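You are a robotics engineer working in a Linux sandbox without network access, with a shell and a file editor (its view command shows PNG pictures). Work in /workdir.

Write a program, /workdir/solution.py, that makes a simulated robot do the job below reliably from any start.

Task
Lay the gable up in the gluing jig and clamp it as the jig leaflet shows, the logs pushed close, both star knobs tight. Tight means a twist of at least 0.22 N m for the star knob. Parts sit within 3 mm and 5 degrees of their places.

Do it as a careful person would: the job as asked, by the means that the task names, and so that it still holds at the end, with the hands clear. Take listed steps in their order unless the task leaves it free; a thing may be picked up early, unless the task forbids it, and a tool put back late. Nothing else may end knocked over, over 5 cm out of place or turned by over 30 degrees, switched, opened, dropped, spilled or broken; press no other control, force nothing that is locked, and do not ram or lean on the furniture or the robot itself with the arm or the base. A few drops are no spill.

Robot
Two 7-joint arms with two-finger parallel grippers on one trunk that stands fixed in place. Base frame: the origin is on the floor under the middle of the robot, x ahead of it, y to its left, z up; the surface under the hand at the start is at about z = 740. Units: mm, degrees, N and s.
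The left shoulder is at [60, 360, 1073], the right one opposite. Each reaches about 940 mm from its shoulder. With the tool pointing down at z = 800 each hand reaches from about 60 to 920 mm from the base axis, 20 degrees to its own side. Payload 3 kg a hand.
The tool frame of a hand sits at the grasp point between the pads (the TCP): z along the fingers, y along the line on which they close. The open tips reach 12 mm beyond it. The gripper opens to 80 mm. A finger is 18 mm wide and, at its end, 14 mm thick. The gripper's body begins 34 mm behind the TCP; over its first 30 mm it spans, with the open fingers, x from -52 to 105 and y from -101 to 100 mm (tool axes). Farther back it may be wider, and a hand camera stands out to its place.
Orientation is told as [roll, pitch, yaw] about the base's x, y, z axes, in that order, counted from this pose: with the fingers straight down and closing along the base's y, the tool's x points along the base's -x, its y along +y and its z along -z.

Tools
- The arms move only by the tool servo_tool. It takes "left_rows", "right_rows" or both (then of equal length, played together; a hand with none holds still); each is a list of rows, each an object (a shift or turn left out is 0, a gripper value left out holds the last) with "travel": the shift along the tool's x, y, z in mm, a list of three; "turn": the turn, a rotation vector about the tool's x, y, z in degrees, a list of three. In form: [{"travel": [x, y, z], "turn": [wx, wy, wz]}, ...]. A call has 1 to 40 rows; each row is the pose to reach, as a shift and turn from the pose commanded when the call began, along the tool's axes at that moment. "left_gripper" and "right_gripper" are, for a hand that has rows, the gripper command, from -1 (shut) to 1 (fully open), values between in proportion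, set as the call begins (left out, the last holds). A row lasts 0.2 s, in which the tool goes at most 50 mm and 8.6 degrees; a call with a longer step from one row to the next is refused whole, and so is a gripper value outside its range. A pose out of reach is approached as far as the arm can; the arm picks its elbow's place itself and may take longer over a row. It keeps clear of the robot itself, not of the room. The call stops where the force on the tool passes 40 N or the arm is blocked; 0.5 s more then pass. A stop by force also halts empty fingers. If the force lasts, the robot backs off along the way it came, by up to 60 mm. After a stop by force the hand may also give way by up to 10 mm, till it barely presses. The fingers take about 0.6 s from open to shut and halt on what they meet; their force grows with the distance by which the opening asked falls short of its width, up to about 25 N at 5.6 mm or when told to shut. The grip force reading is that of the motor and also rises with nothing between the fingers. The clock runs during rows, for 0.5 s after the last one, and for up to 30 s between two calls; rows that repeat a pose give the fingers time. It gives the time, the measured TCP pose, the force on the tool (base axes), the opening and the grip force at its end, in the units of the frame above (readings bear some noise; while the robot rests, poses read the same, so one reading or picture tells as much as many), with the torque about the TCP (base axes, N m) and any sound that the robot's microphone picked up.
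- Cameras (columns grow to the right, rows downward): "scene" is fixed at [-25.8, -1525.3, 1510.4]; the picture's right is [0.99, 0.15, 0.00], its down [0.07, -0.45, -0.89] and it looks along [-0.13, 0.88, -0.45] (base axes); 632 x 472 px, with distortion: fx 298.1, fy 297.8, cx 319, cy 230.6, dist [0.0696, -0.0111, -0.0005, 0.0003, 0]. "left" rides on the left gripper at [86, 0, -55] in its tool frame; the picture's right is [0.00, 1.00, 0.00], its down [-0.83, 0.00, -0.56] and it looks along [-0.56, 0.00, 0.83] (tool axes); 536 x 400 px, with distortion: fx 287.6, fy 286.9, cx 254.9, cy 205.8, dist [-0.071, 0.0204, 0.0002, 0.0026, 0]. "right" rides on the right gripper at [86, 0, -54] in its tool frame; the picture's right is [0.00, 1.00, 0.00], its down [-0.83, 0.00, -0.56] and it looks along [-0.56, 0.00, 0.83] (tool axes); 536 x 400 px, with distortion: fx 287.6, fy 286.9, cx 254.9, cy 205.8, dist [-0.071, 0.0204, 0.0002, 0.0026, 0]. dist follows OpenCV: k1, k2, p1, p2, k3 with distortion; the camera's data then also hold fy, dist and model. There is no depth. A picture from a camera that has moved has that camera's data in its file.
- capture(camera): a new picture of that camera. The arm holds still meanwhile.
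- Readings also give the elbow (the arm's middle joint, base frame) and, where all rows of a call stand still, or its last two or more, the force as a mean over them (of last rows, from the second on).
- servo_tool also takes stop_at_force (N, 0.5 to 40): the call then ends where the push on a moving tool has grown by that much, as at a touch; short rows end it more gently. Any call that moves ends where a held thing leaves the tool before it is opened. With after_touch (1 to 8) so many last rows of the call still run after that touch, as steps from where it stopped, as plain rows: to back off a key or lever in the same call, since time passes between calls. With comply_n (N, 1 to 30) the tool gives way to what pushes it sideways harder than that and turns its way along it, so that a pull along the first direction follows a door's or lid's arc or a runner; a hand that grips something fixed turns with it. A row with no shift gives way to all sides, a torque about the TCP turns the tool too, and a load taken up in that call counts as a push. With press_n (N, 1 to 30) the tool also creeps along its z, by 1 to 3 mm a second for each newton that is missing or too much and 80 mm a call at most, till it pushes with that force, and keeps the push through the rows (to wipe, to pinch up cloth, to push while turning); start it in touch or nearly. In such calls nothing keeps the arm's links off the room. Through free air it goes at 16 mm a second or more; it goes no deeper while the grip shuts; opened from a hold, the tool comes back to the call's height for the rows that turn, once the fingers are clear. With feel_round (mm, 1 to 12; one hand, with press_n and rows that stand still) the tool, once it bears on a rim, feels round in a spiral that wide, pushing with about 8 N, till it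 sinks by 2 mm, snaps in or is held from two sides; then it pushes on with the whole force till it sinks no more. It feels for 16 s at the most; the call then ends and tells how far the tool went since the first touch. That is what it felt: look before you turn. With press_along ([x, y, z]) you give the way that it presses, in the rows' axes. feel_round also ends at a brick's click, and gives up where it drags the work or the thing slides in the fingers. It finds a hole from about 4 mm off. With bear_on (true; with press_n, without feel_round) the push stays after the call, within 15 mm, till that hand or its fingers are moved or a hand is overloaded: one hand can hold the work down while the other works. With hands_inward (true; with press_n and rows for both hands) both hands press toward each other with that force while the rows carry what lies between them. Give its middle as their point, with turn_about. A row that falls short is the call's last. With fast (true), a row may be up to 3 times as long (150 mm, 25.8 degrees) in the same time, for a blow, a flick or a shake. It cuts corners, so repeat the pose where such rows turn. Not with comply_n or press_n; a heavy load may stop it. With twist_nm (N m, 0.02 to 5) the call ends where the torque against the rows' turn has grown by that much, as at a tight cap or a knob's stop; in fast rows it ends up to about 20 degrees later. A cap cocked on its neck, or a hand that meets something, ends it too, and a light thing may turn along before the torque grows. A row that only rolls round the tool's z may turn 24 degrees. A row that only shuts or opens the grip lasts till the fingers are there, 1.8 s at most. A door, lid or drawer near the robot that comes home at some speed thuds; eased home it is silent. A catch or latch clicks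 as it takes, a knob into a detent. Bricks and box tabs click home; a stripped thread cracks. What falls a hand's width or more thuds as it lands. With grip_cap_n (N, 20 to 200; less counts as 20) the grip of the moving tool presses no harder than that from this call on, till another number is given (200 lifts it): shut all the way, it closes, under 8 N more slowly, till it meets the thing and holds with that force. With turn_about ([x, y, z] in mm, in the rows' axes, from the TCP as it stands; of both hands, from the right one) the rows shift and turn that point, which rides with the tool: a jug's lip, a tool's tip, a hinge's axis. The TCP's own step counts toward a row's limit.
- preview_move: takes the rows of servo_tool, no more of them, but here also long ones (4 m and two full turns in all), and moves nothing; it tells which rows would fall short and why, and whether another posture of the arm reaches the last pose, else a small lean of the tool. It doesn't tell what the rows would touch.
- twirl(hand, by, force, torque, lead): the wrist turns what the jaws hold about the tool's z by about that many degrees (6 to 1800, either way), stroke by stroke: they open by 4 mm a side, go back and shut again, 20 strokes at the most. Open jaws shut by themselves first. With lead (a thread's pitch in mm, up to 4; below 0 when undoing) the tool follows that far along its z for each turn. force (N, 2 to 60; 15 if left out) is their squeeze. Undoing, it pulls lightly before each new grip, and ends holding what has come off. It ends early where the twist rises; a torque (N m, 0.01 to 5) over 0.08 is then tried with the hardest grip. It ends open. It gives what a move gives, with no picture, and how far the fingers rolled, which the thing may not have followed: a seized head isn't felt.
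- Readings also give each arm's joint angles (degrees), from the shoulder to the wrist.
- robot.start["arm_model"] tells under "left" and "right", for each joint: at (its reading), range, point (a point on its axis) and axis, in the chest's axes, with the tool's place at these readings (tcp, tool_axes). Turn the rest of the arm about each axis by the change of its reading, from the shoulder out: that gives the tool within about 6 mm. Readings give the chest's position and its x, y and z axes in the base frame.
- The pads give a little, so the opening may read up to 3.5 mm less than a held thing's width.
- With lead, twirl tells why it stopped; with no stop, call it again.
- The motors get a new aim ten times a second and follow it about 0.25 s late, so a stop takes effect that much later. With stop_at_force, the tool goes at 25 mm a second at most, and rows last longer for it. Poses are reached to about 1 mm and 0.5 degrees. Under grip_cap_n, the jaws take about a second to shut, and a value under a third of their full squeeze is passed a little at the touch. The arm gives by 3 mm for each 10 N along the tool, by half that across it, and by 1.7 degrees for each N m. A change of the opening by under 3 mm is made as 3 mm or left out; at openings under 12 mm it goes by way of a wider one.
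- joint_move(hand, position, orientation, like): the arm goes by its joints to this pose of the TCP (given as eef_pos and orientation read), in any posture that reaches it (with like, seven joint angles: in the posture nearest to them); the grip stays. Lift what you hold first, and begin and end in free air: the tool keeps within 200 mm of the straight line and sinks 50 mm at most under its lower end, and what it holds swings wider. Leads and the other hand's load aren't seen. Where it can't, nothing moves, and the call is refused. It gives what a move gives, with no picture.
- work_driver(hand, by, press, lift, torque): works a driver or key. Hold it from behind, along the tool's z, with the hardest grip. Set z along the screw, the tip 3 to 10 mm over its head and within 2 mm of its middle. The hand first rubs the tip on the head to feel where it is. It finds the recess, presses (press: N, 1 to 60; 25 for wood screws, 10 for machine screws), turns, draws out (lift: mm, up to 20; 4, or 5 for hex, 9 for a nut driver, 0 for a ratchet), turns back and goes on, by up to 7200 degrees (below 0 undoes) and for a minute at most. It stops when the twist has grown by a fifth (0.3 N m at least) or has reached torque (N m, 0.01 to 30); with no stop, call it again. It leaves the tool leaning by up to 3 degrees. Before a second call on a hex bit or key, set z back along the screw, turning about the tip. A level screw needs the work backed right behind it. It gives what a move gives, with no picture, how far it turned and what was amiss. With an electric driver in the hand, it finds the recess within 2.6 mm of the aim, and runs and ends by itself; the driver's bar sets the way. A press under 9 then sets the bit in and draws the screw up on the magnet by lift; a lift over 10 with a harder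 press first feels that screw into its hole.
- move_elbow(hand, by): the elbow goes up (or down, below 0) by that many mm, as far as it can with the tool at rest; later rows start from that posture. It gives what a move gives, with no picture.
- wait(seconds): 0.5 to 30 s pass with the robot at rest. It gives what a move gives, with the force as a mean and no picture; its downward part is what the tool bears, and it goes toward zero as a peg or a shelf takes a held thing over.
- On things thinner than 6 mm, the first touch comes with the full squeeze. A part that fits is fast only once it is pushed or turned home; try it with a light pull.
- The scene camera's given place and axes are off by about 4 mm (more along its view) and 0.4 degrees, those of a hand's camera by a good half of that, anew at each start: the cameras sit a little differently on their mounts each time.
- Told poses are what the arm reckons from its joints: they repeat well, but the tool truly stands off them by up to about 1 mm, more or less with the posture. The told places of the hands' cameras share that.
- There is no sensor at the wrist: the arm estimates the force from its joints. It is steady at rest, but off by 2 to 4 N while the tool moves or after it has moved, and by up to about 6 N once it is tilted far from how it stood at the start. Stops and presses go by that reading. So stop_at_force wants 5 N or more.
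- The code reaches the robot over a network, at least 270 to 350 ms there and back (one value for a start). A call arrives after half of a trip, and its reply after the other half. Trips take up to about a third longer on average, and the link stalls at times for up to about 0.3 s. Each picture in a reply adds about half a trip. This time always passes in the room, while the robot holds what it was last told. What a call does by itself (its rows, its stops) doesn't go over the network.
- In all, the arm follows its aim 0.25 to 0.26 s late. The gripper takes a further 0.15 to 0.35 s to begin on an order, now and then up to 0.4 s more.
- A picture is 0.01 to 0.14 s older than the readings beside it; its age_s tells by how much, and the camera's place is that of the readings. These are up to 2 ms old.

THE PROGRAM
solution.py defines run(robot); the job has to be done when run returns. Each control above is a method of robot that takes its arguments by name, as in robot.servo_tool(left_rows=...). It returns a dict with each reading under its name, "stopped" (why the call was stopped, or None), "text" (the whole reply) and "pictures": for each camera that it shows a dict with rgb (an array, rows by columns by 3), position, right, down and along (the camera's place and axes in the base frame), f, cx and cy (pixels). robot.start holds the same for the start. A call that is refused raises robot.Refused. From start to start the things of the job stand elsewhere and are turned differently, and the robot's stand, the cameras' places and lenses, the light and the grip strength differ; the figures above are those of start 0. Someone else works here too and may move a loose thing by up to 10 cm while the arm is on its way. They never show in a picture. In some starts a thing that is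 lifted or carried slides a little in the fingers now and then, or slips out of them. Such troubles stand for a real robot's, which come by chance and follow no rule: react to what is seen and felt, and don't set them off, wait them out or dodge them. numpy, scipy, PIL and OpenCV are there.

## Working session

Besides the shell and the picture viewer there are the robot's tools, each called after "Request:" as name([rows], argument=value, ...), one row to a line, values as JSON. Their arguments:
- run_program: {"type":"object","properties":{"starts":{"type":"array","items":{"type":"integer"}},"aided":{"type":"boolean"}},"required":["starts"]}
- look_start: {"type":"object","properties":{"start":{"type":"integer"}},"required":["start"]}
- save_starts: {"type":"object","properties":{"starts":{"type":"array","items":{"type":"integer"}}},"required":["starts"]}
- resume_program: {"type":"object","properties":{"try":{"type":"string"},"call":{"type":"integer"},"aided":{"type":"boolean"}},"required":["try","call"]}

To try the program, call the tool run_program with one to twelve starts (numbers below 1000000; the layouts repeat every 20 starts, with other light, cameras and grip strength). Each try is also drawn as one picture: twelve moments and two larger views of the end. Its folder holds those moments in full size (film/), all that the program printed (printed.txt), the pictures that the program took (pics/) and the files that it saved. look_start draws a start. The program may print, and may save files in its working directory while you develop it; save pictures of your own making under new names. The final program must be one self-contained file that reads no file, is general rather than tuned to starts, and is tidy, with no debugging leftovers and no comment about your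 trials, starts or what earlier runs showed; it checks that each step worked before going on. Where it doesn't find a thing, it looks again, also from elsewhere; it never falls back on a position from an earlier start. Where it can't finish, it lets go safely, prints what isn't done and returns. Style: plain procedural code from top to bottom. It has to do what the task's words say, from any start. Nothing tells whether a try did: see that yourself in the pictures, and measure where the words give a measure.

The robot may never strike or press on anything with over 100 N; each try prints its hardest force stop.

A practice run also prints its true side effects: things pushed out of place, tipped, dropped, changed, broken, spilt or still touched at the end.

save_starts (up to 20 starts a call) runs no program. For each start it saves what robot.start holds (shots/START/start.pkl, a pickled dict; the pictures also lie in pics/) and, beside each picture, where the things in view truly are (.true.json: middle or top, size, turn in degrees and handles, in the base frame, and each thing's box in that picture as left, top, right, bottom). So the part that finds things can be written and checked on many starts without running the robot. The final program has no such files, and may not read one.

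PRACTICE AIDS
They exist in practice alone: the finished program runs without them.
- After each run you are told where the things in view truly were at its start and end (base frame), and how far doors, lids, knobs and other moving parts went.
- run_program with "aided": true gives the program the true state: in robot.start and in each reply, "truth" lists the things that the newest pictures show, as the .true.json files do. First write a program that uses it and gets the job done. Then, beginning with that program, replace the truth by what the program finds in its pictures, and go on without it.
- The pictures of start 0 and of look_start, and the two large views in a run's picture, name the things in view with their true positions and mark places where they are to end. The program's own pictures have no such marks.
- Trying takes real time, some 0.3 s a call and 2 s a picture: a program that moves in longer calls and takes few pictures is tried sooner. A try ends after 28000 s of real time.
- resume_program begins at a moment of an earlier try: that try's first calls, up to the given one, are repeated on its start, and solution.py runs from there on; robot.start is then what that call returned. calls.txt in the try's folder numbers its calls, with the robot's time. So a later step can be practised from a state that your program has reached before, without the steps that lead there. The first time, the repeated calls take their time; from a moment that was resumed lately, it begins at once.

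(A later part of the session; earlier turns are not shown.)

```bash
cd /workdir && cat src/00_head.py src/10_geometry.py src/20_shapes.py
```

```text
"""Lay the gable up in the gluing jig and clamp it as the leaflet shows.

The four logs are laid and pushed home, peak first. The heel spacers, the clamping bars,
the washers and the star knobs follow, and the knobs are turned tight. Everything is
located by fitting its known edges to the hand cameras' pictures: before it is taken,
while it is held and after it is let go. Lengths are in mm, angles in degrees, forces in N.
"""
from contextlib import suppress
from types import SimpleNamespace

import cv2
import numpy as np
from scipy.optimize import least_squares
from scipy.spatial import ConvexHull
from scipy.spatial.transform import Rotation

# The table and the things on it. The jig's measures count from the middle of its base's top.
TABLE_Z = 740.0
MAP_X, MAP_Y = (150.0, 950.0), (-760.0, 760.0)
BOARD_HEIGHT, JIG_HEIGHT, PEG_HEIGHT = 9.0, 21.0, 8.0
FENCE_X, STUD_X, PIN_X, POST_Y = 8.95, 34.2, 76.2, 35.0
STUD_TOP, PIN_TOP = 41.0, 23.0
LOG_WIDTH = 19.5
LEAFLET_X = 298.0  # from the bench to the leaflets' feet
LOGS = ("peak log", "upper log", "lower log", "eaves log")
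CLAMP_PARTS = ("bar", "washer", "spacer", "knob")

# For each kind: the mix of log red, green and blue in which it stands out.
CONTRAST = {"jig": (1, 0, -1), "board": (0, 0, -1), "spacer": (1, 0, 0), "bar": (1, 0, -1),
            "washer": (0, 0, 1), "knob": (-1, 0, 0), **dict.fromkeys(LOGS, (1, 0, 0))}
# Its log of red over blue, less that of the jig's base.
TINT = {"spacer": -0.12, "bar": 0.58, "washer": -0.65, "knob": -0.65, **dict.fromkeys(LOGS, -0.27)}
# The share of its edges that must be seen for it to count as found.
FOUND = {"bar": 0.33, "spacer": 0.42, "washer": 0.48, "knob": 0.27, **dict.fromkeys(LOGS, 0.33)}
SEEN_IN_PLACE = 0.38
# Where along it the pads take it, best first: the camera must see an end or a hole.
GRIP_AT = {"peak log": (0, -15, 15), "upper log": (-8, -28, 20), "lower log": (-25, -45, 0),
           "eaves log": (-45, -65, -10), "bar": (47, 30, 60, 5), "spacer": (0,), "washer": (0,), "knob": (0,)}

# The robot.
SIDE = {"left": 1, "right": -1}
SHOULDER = np.array([60.0, 360.0, 1073.0])
NEAREST, FARTHEST = 224.0, 706.0
FINGERS_DOWN = np.diag([-1.0, 1.0, -1.0, 1.0])
FINGER_THICKNESS = 14.0
CAMERA_PLACE, WRIST_PLACE = np.array([86.0, 0.0, -55.0]), np.array([0.0, 0.0, -207.0])
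TRAVEL_Z = TABLE_Z + 105.0
TOUCH_FORCE = 7.0
KNOB_TORQUE, LAST_STROKE_TORQUE, KNOB_PITCH = 0.3, 0.38, 1.25
TRIES_PER_STEP = 14

# What the program knows as it goes along; start_job fills it.
job = SimpleNamespace()


class Mishap(Exception):
    """A step did not go as planned and has to be tried again."""


class Shortfall(Mishap):
    """The arm did not get to where it was sent."""
# ---------------------------------------------------------------- geometry

def wrap(angle):
    return (angle + 180.0) % 360.0 - 180.0


def frame(place=(0, 0, 0), angles=(0, 0, 0)):
    """4 x 4 pose from a place and roll, pitch, yaw."""
    pose = np.eye(4)
    pose[:3, :3] = Rotation.from_euler("xyz", angles, degrees=True).as_matrix()
    pose[:3, 3] = place
    return pose


def stepped(step):
    """4 x 4 pose from a shift and a rotation vector."""
    pose = np.eye(4)
    pose[:3, :3] = cv2.Rodrigues(np.radians(step[3:6]))[0]
    pose[:3, 3] = step[:3]
    return pose


def inverse(pose):
    return np.linalg.inv(pose)


def apply(pose, points):
    return np.asarray(points, float) @ pose[:3, :3].T + pose[:3, 3]


def yaw_of(pose):
    return np.degrees(np.arctan2(pose[1, 0], pose[0, 0]))


def tilt_of(pose):
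    return np.degrees(np.arccos(np.clip(pose[2, 2], -1, 1)))


def tool_frame(aim):
    """Pose of the tool for an aim [x, y, z, roll, pitch, yaw]."""
    return frame(aim[:3], aim[3:]) @ FINGERS_DOWN


def aim_of(tool, near_yaw):
    """The aim for a tool pose, with the yaw counted on from near_yaw."""
    angles = Rotation.from_matrix((tool @ FINGERS_DOWN)[:3, :3]).as_euler("xyz", degrees=True)
    angles[2] = near_yaw + wrap(angles[2] - near_yaw)
    return np.r_[tool[:3, 3], angles]


def circle(radius, x=0.0, y=0.0, lobes=0.0, count=24):
    angle = np.arange(count) * 2 * np.pi / count
    radii = radius + lobes * np.cos(6 * angle)
    return np.c_[x + radii * np.cos(angle), y + radii * np.sin(angle)]


def rectangle(x0, x1, y0, y1):
    return np.array([[x0, y0], [x1, y0], [x1, y1], [x0, y1]], float)


def extruded(outline, z0, z1):
    return np.array([[x, y, z] for x, y in outline for z in (z0, z1)])


def convex(corners):
    """The planes round some corners: inside, all of planes @ [x, y, z, 1] are negative."""
    return np.unique(np.round(ConvexHull(corners).equations, 5), axis=0)


def make_shape(prisms, holes=(), spacing=4.0):
    """A body of prisms (anticlockwise outline, foot, top) with holes through it.

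    Its edges are sampled as rows of place, direction and the normals of the two faces
    that meet there; those of a hole are short, as it does not show at a grazing angle.
    Samples of long edges weigh less, so that ends and holes count."""
    rows = []
    for index, (outline, z0, z1) in enumerate(list(prisms) + [(o[::-1], a, b) for o, a, b in holes]):
        is_hole, is_round = index >= len(prisms), len(outline) > 8
        sides = np.roll(outline, -1, axis=0) - outline
        lengths = np.linalg.norm(sides, axis=1)
        along = np.c_[sides / lengths[:, None], np.zeros(len(sides))]
        outward = np.cross(along, [0, 0, 1])
        owner = 0 if is_hole else index
        for k, corner in enumerate(outline):
            count = max(1, int(round(lengths[k] / spacing)))
            for share in (np.arange(count) + 0.5) / count:
                for z, up in ((z0, -1), (z1, 1)) if z1 - z0 > spacing else ((z1, 1),):
                    faces = [0, 0, 0.3 * up] * 2 if is_hole else [*outward[k], 0, 0, up]
                    rows.append(np.r_[corner + share * sides[k], z, along[k], faces, 0, owner, min(1, 8 / count)])
            count = 0 if is_hole else int(round((z1 - z0) / spacing))
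            for z in z0 + (np.arange(count) + 0.5) * (z1 - z0) / max(count, 1):
                rows.append(np.r_[corner, z, 0, 0, 1, outward[k], outward[k - 1], is_round, owner, 1])
    rows = np.array(rows)
    pieces = [extruded(*prism) for prism in prisms]
    return {"points": rows[:, 0:3], "tangents": rows[:, 3:6], "face_a": rows[:, 6:9],
            "face_b": rows[:, 9:12], "smooth": rows[:, 12] > 0, "owner": rows[:, 13], "weight": rows[:, 14],
            "pieces": pieces, "solids": [convex(piece) for piece in pieces],
            "corners": np.vstack(pieces), "outline": prisms[0][0], "span": prisms[0][1:],
            "round": len(prisms[0][0]) > 8}


def log_shape(length):
    """A mitred log lies along x; its short side faces +y."""
    long, short, half = length / 2, length / 2 - LOG_WIDTH, LOG_WIDTH / 2
    outline = np.array([[-long, -half], [long, -half], [short, half], [-short, half]])
    return make_shape([(outline, -7, 7)], spacing=4.5)


def jig_shape():
    """The jig's base, fence, pins and studs; the gable's peak points along x."""
    head = np.array([[FENCE_X, -35.1], [22.5, -39.4], [22.5, 39.4], [FENCE_X, 35.1]])
    wing = np.array([head[3], head[2], [-65.0, 126.7], [-65.0, 109.1]])
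    prisms = [(rectangle(-99.4, 99.4, -137.2, 137.2), -JIG_HEIGHT, 0)]
    prisms += [(outline, 0, 9.65) for outline in (head, wing, (wing * [1, -1])[::-1])]
    for y in (-POST_Y, POST_Y):
        prisms.append((circle(4, PIN_X, y, count=12), 0, PIN_TOP - 0.6))
        prisms.append((circle(4, STUD_X, y, count=12), 0, STUD_TOP - 1.5))
    return make_shape(prisms, spacing=5.0)


def finger_corners(opening, margin=0.0):
    """Corners of the four convex pieces that make the two fingers, in the tool frame."""
    pieces = []
    for side in (-1, 1):
        for levels in (((12.0 + margin, 0, 14.5, 9), (-5.5 - margin, 0, 16, 9)),
                       ((-5.5, 7, 16, 9.5), (-22, 13, 27, 11), (-36, 13, 27, 11))):
            pieces.append(np.array([[x * (half + margin), side * (opening / 2 + y), z]
                                    for z, inner, outer, half in levels for x in (-1, 1)
                                    for y in (inner - margin, outer + margin)]))
    return pieces
SHAPES = {
    "jig": jig_shape(),
    "board": make_shape([(rectangle(-150, 150, -145, 145), -BOARD_HEIGHT, 0)], spacing=10.0),
    "peg": make_shape([(circle(7), -10, 6)]),
    **{name: log_shape(109 + 2 * LOG_WIDTH * row) for row, name in enumerate(LOGS)},
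    "spacer": make_shape([(circle(13.05, count=32), -7, 7)], [(circle(4.1, count=16), -7, 7)], 3.0),
    "bar": make_shape([(rectangle(-81.8, 81.8, -10.75, 10.75), -6, 6)],
                      [(circle(4.7, x, count=16), -6, 6) for x in (26, 68)], 5.0),
    "washer": make_shape([(circle(12.1, count=32), -1.5, 1.5)], [(circle(4.5, count=16), -1.5, 1.5)]),
    "knob": make_shape([(circle(16.95, lobes=1.9, count=48), -2, 10.3), (circle(9.4), -10.5, -2)],
                       [(circle(4.7, count=20), -10.5, 10.3)], 3.0),
}
JIG_LABEL = extruded(rectangle(-95, -81, -45, 45), 0, 0.2)

# The leaflet's steps: each part and its place in the jig.
STEPS = [(name, frame((FENCE_X - LOG_WIDTH * (row + 0.5), 0, 7), (0, 0, -90))) for row, name in enumerate(LOGS)]
STEPS += [(kind, frame((x, y, z))) for kind, x, z in
          (("spacer", PIN_X, 7), ("bar", STUD_X - 26, 20), ("washer", STUD_X, 27.5), ("knob", STUD_X, 39.5))
          for y in (POST_Y, -POST_Y)]
```

```bash
cd /workdir && cat src/70_steps.py
```

```text
# ---------------------------------------------------------------- looking round

def find_jig(hand):
    """Find the jig from high up, trying several viewpoints."""
    for x, y in ((540, 0), (440, -150), (440, 150), (620, -200), (620, 200)):
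        view = look_from(hand, [x, y, 1060, 0, 15, 0])
        level = job.table_z + JIG_HEIGHT
        starts = [frame((x, y, level), (0, 0, yaw + turn))
                  for x, y, yaw in spot([top_view(view, level)], "jig", 3) for turn in (0, 180)]
        if starts:
            jig = best_fit([view], "jig", starts, [9, 9, 5, 0.1, 0.1, 4], spans=(9, 9, 6, 6, 4, 4, 2.5, 1.5))
            if jig.score > 0.3:
                job.jig = frame((*jig.pose[:2, 3], level), (0, 0, yaw_of(jig.pose)))
                return
    raise Mishap("the jig was not found")


def calibrate(hand):
    """Find how the hand's camera sits on its mount, from views of the jig with the hand shifted and turned."""
    x, y = job.jig[:2, 3]
    aims = [[x, y + aside * SIDE[hand], job.table_z + 190, 0, 25, 0] for aside in (110, -110)]
    aims += [[x, y, job.table_z + 130, 0, 0, -turn * SIDE[hand]] for turn in (0, 90, 180)]
    views = [look_from(hand, aim) for aim in aims]
    trials = []
    for shift in ((0, 0, 0), (4, 0, 0), (-4, 0, 0), (0, 4, 0), (0, -4, 0)):
        job.mount[hand] = np.eye(4)
        pose = fit(views, "jig", frame(shift) @ job.jig, [3, 3, 1, 0.1, 0.1, 2],
                   spans=(12, 12, 8, 8, 6, 6, 4, 4, 2.5, 2.5, 1.5, 1.5), mount_slack=[2, 2, 5, 0.4, 0.4, 0.4])
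        trials.append((support(views, "jig", pose), pose, job.mount[hand]))
    score, pose, job.mount[hand] = max(trials, key=lambda trial: trial[0])
    if score < 0.4:
        raise Mishap("the views of the jig do not agree")
    job.jig = pose
    job.jig_level[hand] = pose[2, 3]
    job.jig_tint[hand] = tint(views, "jig", pose, [0.9, 0.9, 0])


def survey(side, kinds, away, shift):
    """Look over a stretch of the table on one side of the jig, and note what lies there."""
    hand = "left" if side > 0 else "right"
    use(hand)
    views = []
    for x, y, pitch in ((0, 0, 20), (150, 0, 10), (150, 170, 10), (0, 170, 20)):
        place = job.bench + [x + shift, side * (away + y + shift), 260]
        views.append(look_from(hand, camera_aim(hand, place, pitch)))
    if away > 150:
        find_board(views, side)
        find_open_table(views)
    find_parts(views, kinds)


def search(kind):
    """The loose parts of a kind. Till one is clearly known, look: on their board, on the jig, and beyond.

    If none shows clearly, the next search looks from elsewhere."""
    kin = {1: LOGS[::-1], -1: CLAMP_PARTS}
    side = 1 if kind in LOGS else -1
    for stretch_side, kinds, away in ((side, kin[side], 240), (side, (kind,), -85),
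                                      (-side, kin[-side] + (kind,), 240), (side, kin[side], 450)):
        if not any(part.kind == kind and is_clear(part) for part in job.loose):
            survey(stretch_side, kinds, away, (0, 45, -20, 25)[job.poor_searches % 4])
    parts = [part for part in job.loose if part.kind == kind]
    job.poor_searches += not any(map(is_clear, parts))
    if not parts:
        job.doubted = []
        raise Mishap(f"the {kind} was not found")
    return parts


def follow_jig(view, others):
    """Update the jig's pose from one close view, since the jig is loose on the table."""
    start = job.jig.copy()
    start[2, 3] = job.jig_level[view["hand"]]
    jig = best_fit([view], "jig", [start], [4, 4, 0.1, 0.02, 0.02, 3], solids_of(others))
    if jig.score < 0.3:
        job.jig_lost = True
        raise Mishap("the jig is no longer where it was")
    job.jig = jig.pose


# ---------------------------------------------------------------- taking a part

def look_closer(hand, part):
    """A leaning or poorly seen part gets two close views, one from each side."""
    x, y, z = part.pose[:3, 3]
    views = [look_from(hand, camera_aim(hand, [x - 55, y + aside, z + 165], 10)) for aside in (-65, 65)]
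    closer = identify_again(views, part)
    if closer.score < least_score(part.kind):
        raise Mishap(f"the {part.kind} is no longer where it was")
    part.pose, part.score, part.views = closer.pose, closer.score, views


def backed_off(grasp, by):
    """The grasp's aim drawn back upward between the pads."""
    closing = grasp.tool[:3, 1]
    return grasp.aim + np.r_[by * (np.array([0, 0, 1]) - closing[2] * closing), 0, 0, 0]


def drag_clear(part):
    """Draw a part that the fingers cannot get round into the open, under the shut fingertips."""
    hand, aim, shift = plan_drag(part)
    job.drags += 1
    use(hand)
    travel(hand, raised(aim, 20), 0)
    creep(hand, raised(aim, -4))
    play(hand, np.linspace(job.aim[hand], job.aim[hand] + np.r_[shift, 0, 0, 0], 13)[1:], press_n=5)
    glide(hand, raised(job.aim[hand], 22), pace=12)


def hover_over(hand, part, step, grasp):
    """Take a last look at a part from just above its grasp, and return the corrected grasp.

    If the part seems gone but was doubted at this place before and found there again, the
    hand's shadow hides it; then the touch and the jaws' width have to tell."""
    travel(hand, backed_off(grasp, 48), grasp.opening + 16)
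    view = look(hand)
    seen = best_fit([view], part.kind, [part.pose], slack_of(part), solids_of(all_things(but=part)))
    if seen.score > 0.6 * least_score(part.kind):
        moved = np.linalg.norm(seen.pose[:3, 3] - part.pose[:3, 3]) > 2.5
        part.pose = seen.pose if moved else fit(part.views + [view], part.kind, part.pose, slack_of(part))
        grasp = plan_grasp(part, step, [hand]) or grasp
    elif not times_doubted(part):
        raise Mishap(f"the {part.kind} is no longer where it was")
    if np.abs(backed_off(grasp, 48) - job.aim[hand]).max() > 20:
        travel(hand, backed_off(grasp, 48))
    return grasp


def close_on(hand, part, grasp):
    """Lower the fingers round a part and shut them."""
    glide(hand, backed_off(grasp, 26), opening=grasp.opening, pace=15)
    if creep(hand, backed_off(grasp, -2.5 * grasp.shallow), pace=2.5):
        if job.aim[hand][2] > grasp.aim[2] + 2.5:
            raise Mishap(f"the fingers met something beside the {part.kind}")
        glide(hand, raised(job.aim[hand], 0.4))
    set_jaws(hand, 0)
    if not grasp.width - 4.5 < opening_of(hand) < grasp.width + 3:
        raise Mishap(f"the jaws did not close on the {part.kind}")


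def take(step):
    """Pick up a part for a step and return the hand; job.held then tells how it sits in the fingers."""
    kind = STEPS[step][0]
    plans = [(plan_grasp(part, step), part) for part in search(kind)]
    grasp, part = min(plans, key=lambda plan: (plan[0].cost if plan[0] else 99) - 5 * plan[1].score)
    hand = grasp.hand if grasp else "left" if part.pose[1, 3] > 0 else "right"
    use(hand)
    try:
        if not grasp or tilt_of(part.pose) > 2 or not is_clear(part):
            look_closer(hand, part)
            grasp = plan_grasp(part, step, [hand]) or grasp
        if grasp:
            grasp = hover_over(hand, part, step, grasp)
            close_on(hand, part, grasp)
    except Mishap as mishap:
        job.doubted += [] if isinstance(mishap, Shortfall) else [part]
        job.failed_grasps += [grasp] if grasp else []
        raise
    if not grasp:
        drag_clear(part)
        raise Mishap(f"the {kind} had to be drawn clear first")
    job.loose = [other for other in job.loose if other is not part]
    pose = held_pose(kind, tool_frame(told_aim(hand)), top_outward(part))
    job.held = SimpleNamespace(kind=kind, width=opening_of(hand), pose=pose)
    if kind == "washer" and tilt_of(part.pose) < 5:
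        job.pegs.append(SimpleNamespace(kind="peg", pose=part.pose))
    grasp.aim = job.aim[hand]
    glide(hand, backed_off(grasp, 25), pace=10)
    return hand


def look_at_held(hand):
    """Update the held part's pose in the fingers, where it may have slid, and return the view."""
    view, held = look(hand), job.held
    slack = [5, 0.3, 4, 0.3, 7, 15 if held.kind == "knob" else 0.3]
    slides = [frame((x, 0, z + 8), (0, pitch, 0)) @ frame((0, 0, -8))
              for x in (-9, 0, 9) for z in (0, 6) for pitch in (-22, 0, 22)]
    kept, slid = (best_fit([view], held.kind, [view["tool"] @ move @ held.pose for move in moves], slack,
                           axes=view["tool"], spans=(10, 10, 6, 6, 4, 4, 2.5, 2)) for moves in ([np.eye(4)], slides))
    part = slid if slid.score > kept.score + 0.08 else kept
    if part.score > 0.6 * FOUND[held.kind]:
        seen = inverse(view["tool"]) @ part.pose
        # One view tells the distance poorly, and a part slides downward rather than sideways.
        sight, sideways = CAMERA_PLACE / np.linalg.norm(CAMERA_PLACE), np.cross(view["tool"][2, :3], [0, 1, 0])
        nearer = sideways @ (seen - held.pose)[:3, 3] * (sideways @ sight) / ((sideways @ sight) ** 2 + 0.08)
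        held.pose = frame(-sight * nearer * (abs(nearer) < 4)) @ seen
    return view


def let_go(hand, by):
    """Open the jaws a little and rise clear."""
    opening, job.held = opening_of(hand) + by, None
    set_jaws(hand, opening)
    glide(hand, raised(job.aim[hand], 22), pace=12)


def set_aside(hand):
    """Stand the held part on the table, to take it afresh. One that stands on edge is tipped over."""
    kind, held = job.held.kind, job.held.pose
    aim = plan_setting_aside(hand, kind, held)
    travel(hand, raised(aim, 35))
    creep(hand, aim, pace=3)
    pose = tool_frame(told_aim(hand)) @ held
    let_go(hand, 14)
    if on_edge(kind, pose):
        tip_over(hand, kind, pose)
    x, y, z = pose[:3, 3]
    job.loose = []
    find_parts([look_from(hand, camera_aim(hand, [x - 45, y + aside, z + 200], 15)) for aside in (-55, 55)], [kind])


def tip_over(hand, kind, pose):
    """Lay a log or bar that stands on edge flat, face up: a fingertip bears on it and rolls it round its foot."""
    height, thickness = np.ptp(SHAPES[kind]["outline"][:, 1]), np.ptp(SHAPES[kind]["span"])
    forward, opening, overlap = np.r_[-pose[:2, 2], 0, 0, 0, 0], 40, 3.5
    on_top = np.r_[pose[:2, 3], job.table_z + height + 12, 0, 0, job.aim[hand][5]]
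    on_top += forward * (thickness / 2 - overlap - opening / 2)
    glide(hand, raised(on_top, 10), opening=opening, pace=15)
    creep(hand, raised(on_top, -3), pace=1.5)
    arc = [raised(job.aim[hand], height * (np.cos(angle) - 1) + overlap * np.sin(angle) - 1.5)
           + forward * (height * np.sin(angle) + overlap * (1 - np.cos(angle)))
           for angle in np.radians(np.arange(0, 50, 4))]
    play(hand, arc + [arc[-1] + forward * ahead for ahead in (3, 6, 9, 12)])
    glide(hand, raised(job.aim[hand], 25), pace=12)


# ---------------------------------------------------------------- putting it in the jig

def aim_for(hand, step):
    """The aim that holds the part where the step lets go of it, or None if it sits too awkwardly."""
    heights = height_map(all_things(), 1)
    aim, _ = plan_placing(hand, job.held.kind, job.held.pose, set_down_pose(step), heights, job.aim[hand][5])
    if aim is not None and job.held.kind == "washer":
        aim[2] += rise_needed(heights, apply(tool_frame(aim), hand_points(job.held.width + 7)))
    return aim


def bring_over(hand, step):
    """Carry the part over its place, look at it and the jig, and return the corrected aim."""
    aim = aim_for(hand, step)
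    if aim is None:
        return None
    travel(hand, np.r_[aim[:2], TRAVEL_Z, aim[3:]])
    view = look_at_held(hand)
    follow_jig(view, placed_things() + [SimpleNamespace(kind=job.held.kind, pose=view["tool"] @ job.held.pose)])
    closer = aim_for(hand, step)
    if closer is not None and np.abs(closer - aim).max() > 12:
        travel(hand, np.r_[closer[:2], TRAVEL_Z, closer[3:]])
    return closer


def lay_log(hand, step, aim):
    """Set a log down behind the last one and push it home."""
    glide(hand, np.r_[aim[:2], job.aim[hand][2], aim[3:]], raised(aim, 18), pace=20)
    if creep(hand, aim) and job.aim[hand][2] > aim[2] + 3:
        raise Mishap(f"the {job.held.kind} met something on its way down")
    let_go(hand, 8)
    push_home(hand, step)
    job.placed[step] = STEPS[step][1]


def push_home(hand, step, aside=0.0):
    """Push a log and those before it against the fence with the back of the shut fingers.

    A log that has jammed so far aside is stroked toward the middle at the same time."""
    rear = STEPS[step][1][0, 3] - LOG_WIDTH / 2 - FINGER_THICKNESS
    start, near, goal = (aim_of(job.jig @ frame((rear + x, y, 16), (0, 0, -90 * SIDE[hand])) @ FINGERS_DOWN, 0)
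                         for x, y in ((-31, 2 * aside), (-2 - abs(aside) / 2, 2 * aside), (1.2, 0)))
    glide(hand, np.r_[start[:2], max(job.aim[hand][2], start[2] + 20), start[3:]], opening=0, pace=25)
    glide(hand, raised(start, 18), pace=25)
    if creep(hand, start, pace=4):
        raise Mishap("the fingers met something behind the logs")
    creep(hand, near, goal)
    back = np.r_[min(goal[0] - 6, job.aim[hand][0] - 4), job.aim[hand][1], goal[2:]]
    glide(hand, back, raised(back, 30), pace=15)


def thread_on(hand, step, aim):
    """Lower a part over its post; where it catches, feel for the hole. Tell whether it went on."""
    kind = job.held.kind
    foot = STEPS[step][1][2, 3] + SHAPES[kind]["corners"][:, 2].min()
    above_post = (PIN_TOP if kind == "spacer" else STUD_TOP) - foot
    seated = 9.5 if kind in ("spacer", "knob") else 4.5
    glide(hand, np.r_[aim[:2], job.aim[hand][2], aim[3:]], raised(aim, above_post + 6), pace=15)
    goal = raised(aim, 6 if kind == "knob" else 0)
    for radius in (2.5, 2.5, 4):
        creep(hand, np.r_[job.aim[hand][:2], goal[2:]], pace=1.5)
        if told_aim(hand)[2] < aim[2] + seated:
            break
        down = tool_frame(job.aim[hand])[:3, :3].T @ [0, 0, -1]
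        play(hand, [job.aim[hand]] * 3, press_n=8, feel_round=radius, press_along=down.tolist())
    view = look_at_held(hand)
    error = inverse(job.jig @ STEPS[step][1]) @ view["tool"] @ job.held.pose
    return np.hypot(*error[:2, 3]) < 3 and error[2, 3] < seated + 3 + 4 * (kind == "washer") and tilt_of(error) < 12


def twirl(hand, by, torque):
    """Turn the knob under the fingers, and tell why that ended early, if it did."""
    job.reply = job.robot.twirl(hand=hand, by=by, torque=torque, lead=KNOB_PITCH)
    job.aim[hand] = told_aim(hand)
    return job.reply["stopped"] or ""


def tighten(hand, step):
    """Run the knob down till the wrist feels the torque, and give it a firmer last stroke."""
    job.held, stop = None, ""
    for _ in range(5):
        stop = stop or twirl(hand, 1440, KNOB_TORQUE)
    if "torque asked" in stop or "too hard" in stop:
        twirl(hand, 45, LAST_STROKE_TORQUE)
        job.placed[step] = STEPS[step][1]
    glide(hand, raised(job.aim[hand], 30), opening=56, pace=12)
    if step not in job.placed:
        raise Mishap("the knob did not tighten")


def put(hand, step):
    """Put the held part in its place, or aside if it has to be taken afresh."""
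    kind = job.held.kind
    for _ in range(3):
        aim = bring_over(hand, step)
        if aim is None:
            break
        if kind in LOGS:
            lay_log(hand, step, aim)
            return
        if thread_on(hand, step, aim):
            if kind == "knob":
                tighten(hand, step)
            else:
                let_go(hand, 9)
                job.placed[step] = STEPS[step][1]
            return
        glide(hand, raised(job.aim[hand], 30), pace=10)
    set_aside(hand)


# ---------------------------------------------------------------- checking

def inspect(hand):
    """A view of the jig and what is in it."""
    view = look_from(hand, [job.jig[0, 3] - 20, job.jig[1, 3], job.table_z + 160, 0, 10, 0])
    follow_jig(view, placed_things())
    return view


def misplacement(view, step):
    """How a placed part is seen to sit, in the jig's axes: shift, turn and the share of edges seen.

    A knob may sit high, and a log short of its place or jammed askew against one side of the fence."""
    kind, place = STEPS[step]
    others = [thing for other, thing in zip(job.placed, placed_things()) if other != step]
    others.append(SimpleNamespace(kind="jig", pose=job.jig))
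    moves, slack = [(0, 0, 0, 0)], [3, 3, 0.3, 0.2, 0.2, 3]
    if kind == "knob":
        moves, slack = [(0, 0, z, turn) for z in (0, 6) for turn in (0, 20, 40)], [0.2, 0.2, 4, 0.2, 0.2, 15]
    elif kind in LOGS:
        length = np.ptp(SHAPES[kind]["outline"][:, 0])
        moves += [(-5, 0, 0, 0)] + [(-abs(y) / 2, y, 0, 70 * y / length) for y in (-13, -9, -5, 5, 9, 13)]
    starts = [job.jig @ frame(move[:3]) @ place @ frame(angles=(0, 0, move[3])) for move in moves]
    home, best = (best_fit([view], kind, group, slack, solids_of(others)) for group in (starts[:1], starts))
    part = best if kind not in LOGS or (best.score > home.score + 0.17 and distance(best, home) > 2.5) else home
    seen = inverse(job.jig) @ part.pose
    return seen[:3, 3] - place[:3, 3], wrap(yaw_of(seen) - yaw_of(place)) * (not SHAPES[kind]["round"]), part.score


def sits_well(view, step):
    kind = STEPS[step][0]
    shift, turn, score = misplacement(view, step)
    pushed_close = kind not in LOGS or shift[0] > -1.2
    return score > SEEN_IN_PLACE and np.linalg.norm(shift[:2]) < 2.5 and shift[2] < 3 and abs(turn) < 3 and pushed_close


def is_on_its_post(hand, step):
    """Whether a part that was lost has dropped onto its pin or stud. A knob then still sits high."""
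    kind = STEPS[step][0]
    if kind in LOGS:
        return False
    view = inspect(hand)
    return misplacement(view, step)[2] > SEEN_IN_PLACE if kind == "knob" else sits_well(view, step)


def push_again(hand, step, view):
    aside = np.clip(misplacement(view, step)[0][1], -7, 7)
    travel(hand, np.r_[job.jig[0, 3] - 100, job.jig[1, 3], TRAVEL_Z, 0, 0, -90 * SIDE[hand]], 0)
    push_home(hand, step, aside)


def tighten_again(hand, step):
    aim, _ = plan_placing(hand, "knob", frame((0, 0, 12)) @ FINGERS_DOWN, job.jig @ STEPS[step][1], height_map([]))
    if aim is None:
        raise Mishap("the knob is out of reach")
    travel(hand, raised(aim, 30), 50)
    creep(hand, raised(aim, 3))
    job.placed.pop(step, None)
    tighten(hand, step)


def make_good(hand, step, view):
    """Push a log or turn a knob again while it does not sit well, and return the newest view."""
    kind = STEPS[step][0]
    for _ in range(3 if kind in LOGS else 2 if kind == "knob" else 0):
        if sits_well(view, step):
            break
        if kind in LOGS:
            push_again(hand, step, view)
        else:
            tighten_again(hand, step)
        view = inspect(hand)
    return view


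def check(hand, step):
    """Look whether the step's part sits in its place, and whether the logs are still close till they are clamped."""
    kind = STEPS[step][0]
    view = make_good(hand, step, inspect(hand))
    if not sits_well(view, step) and kind != "knob":
        del job.placed[step]
        raise Mishap(f"the {kind} does not sit in its place")
    if kind in ("spacer", "bar", "washer"):
        make_good(hand, len(LOGS) - 1, view)
```

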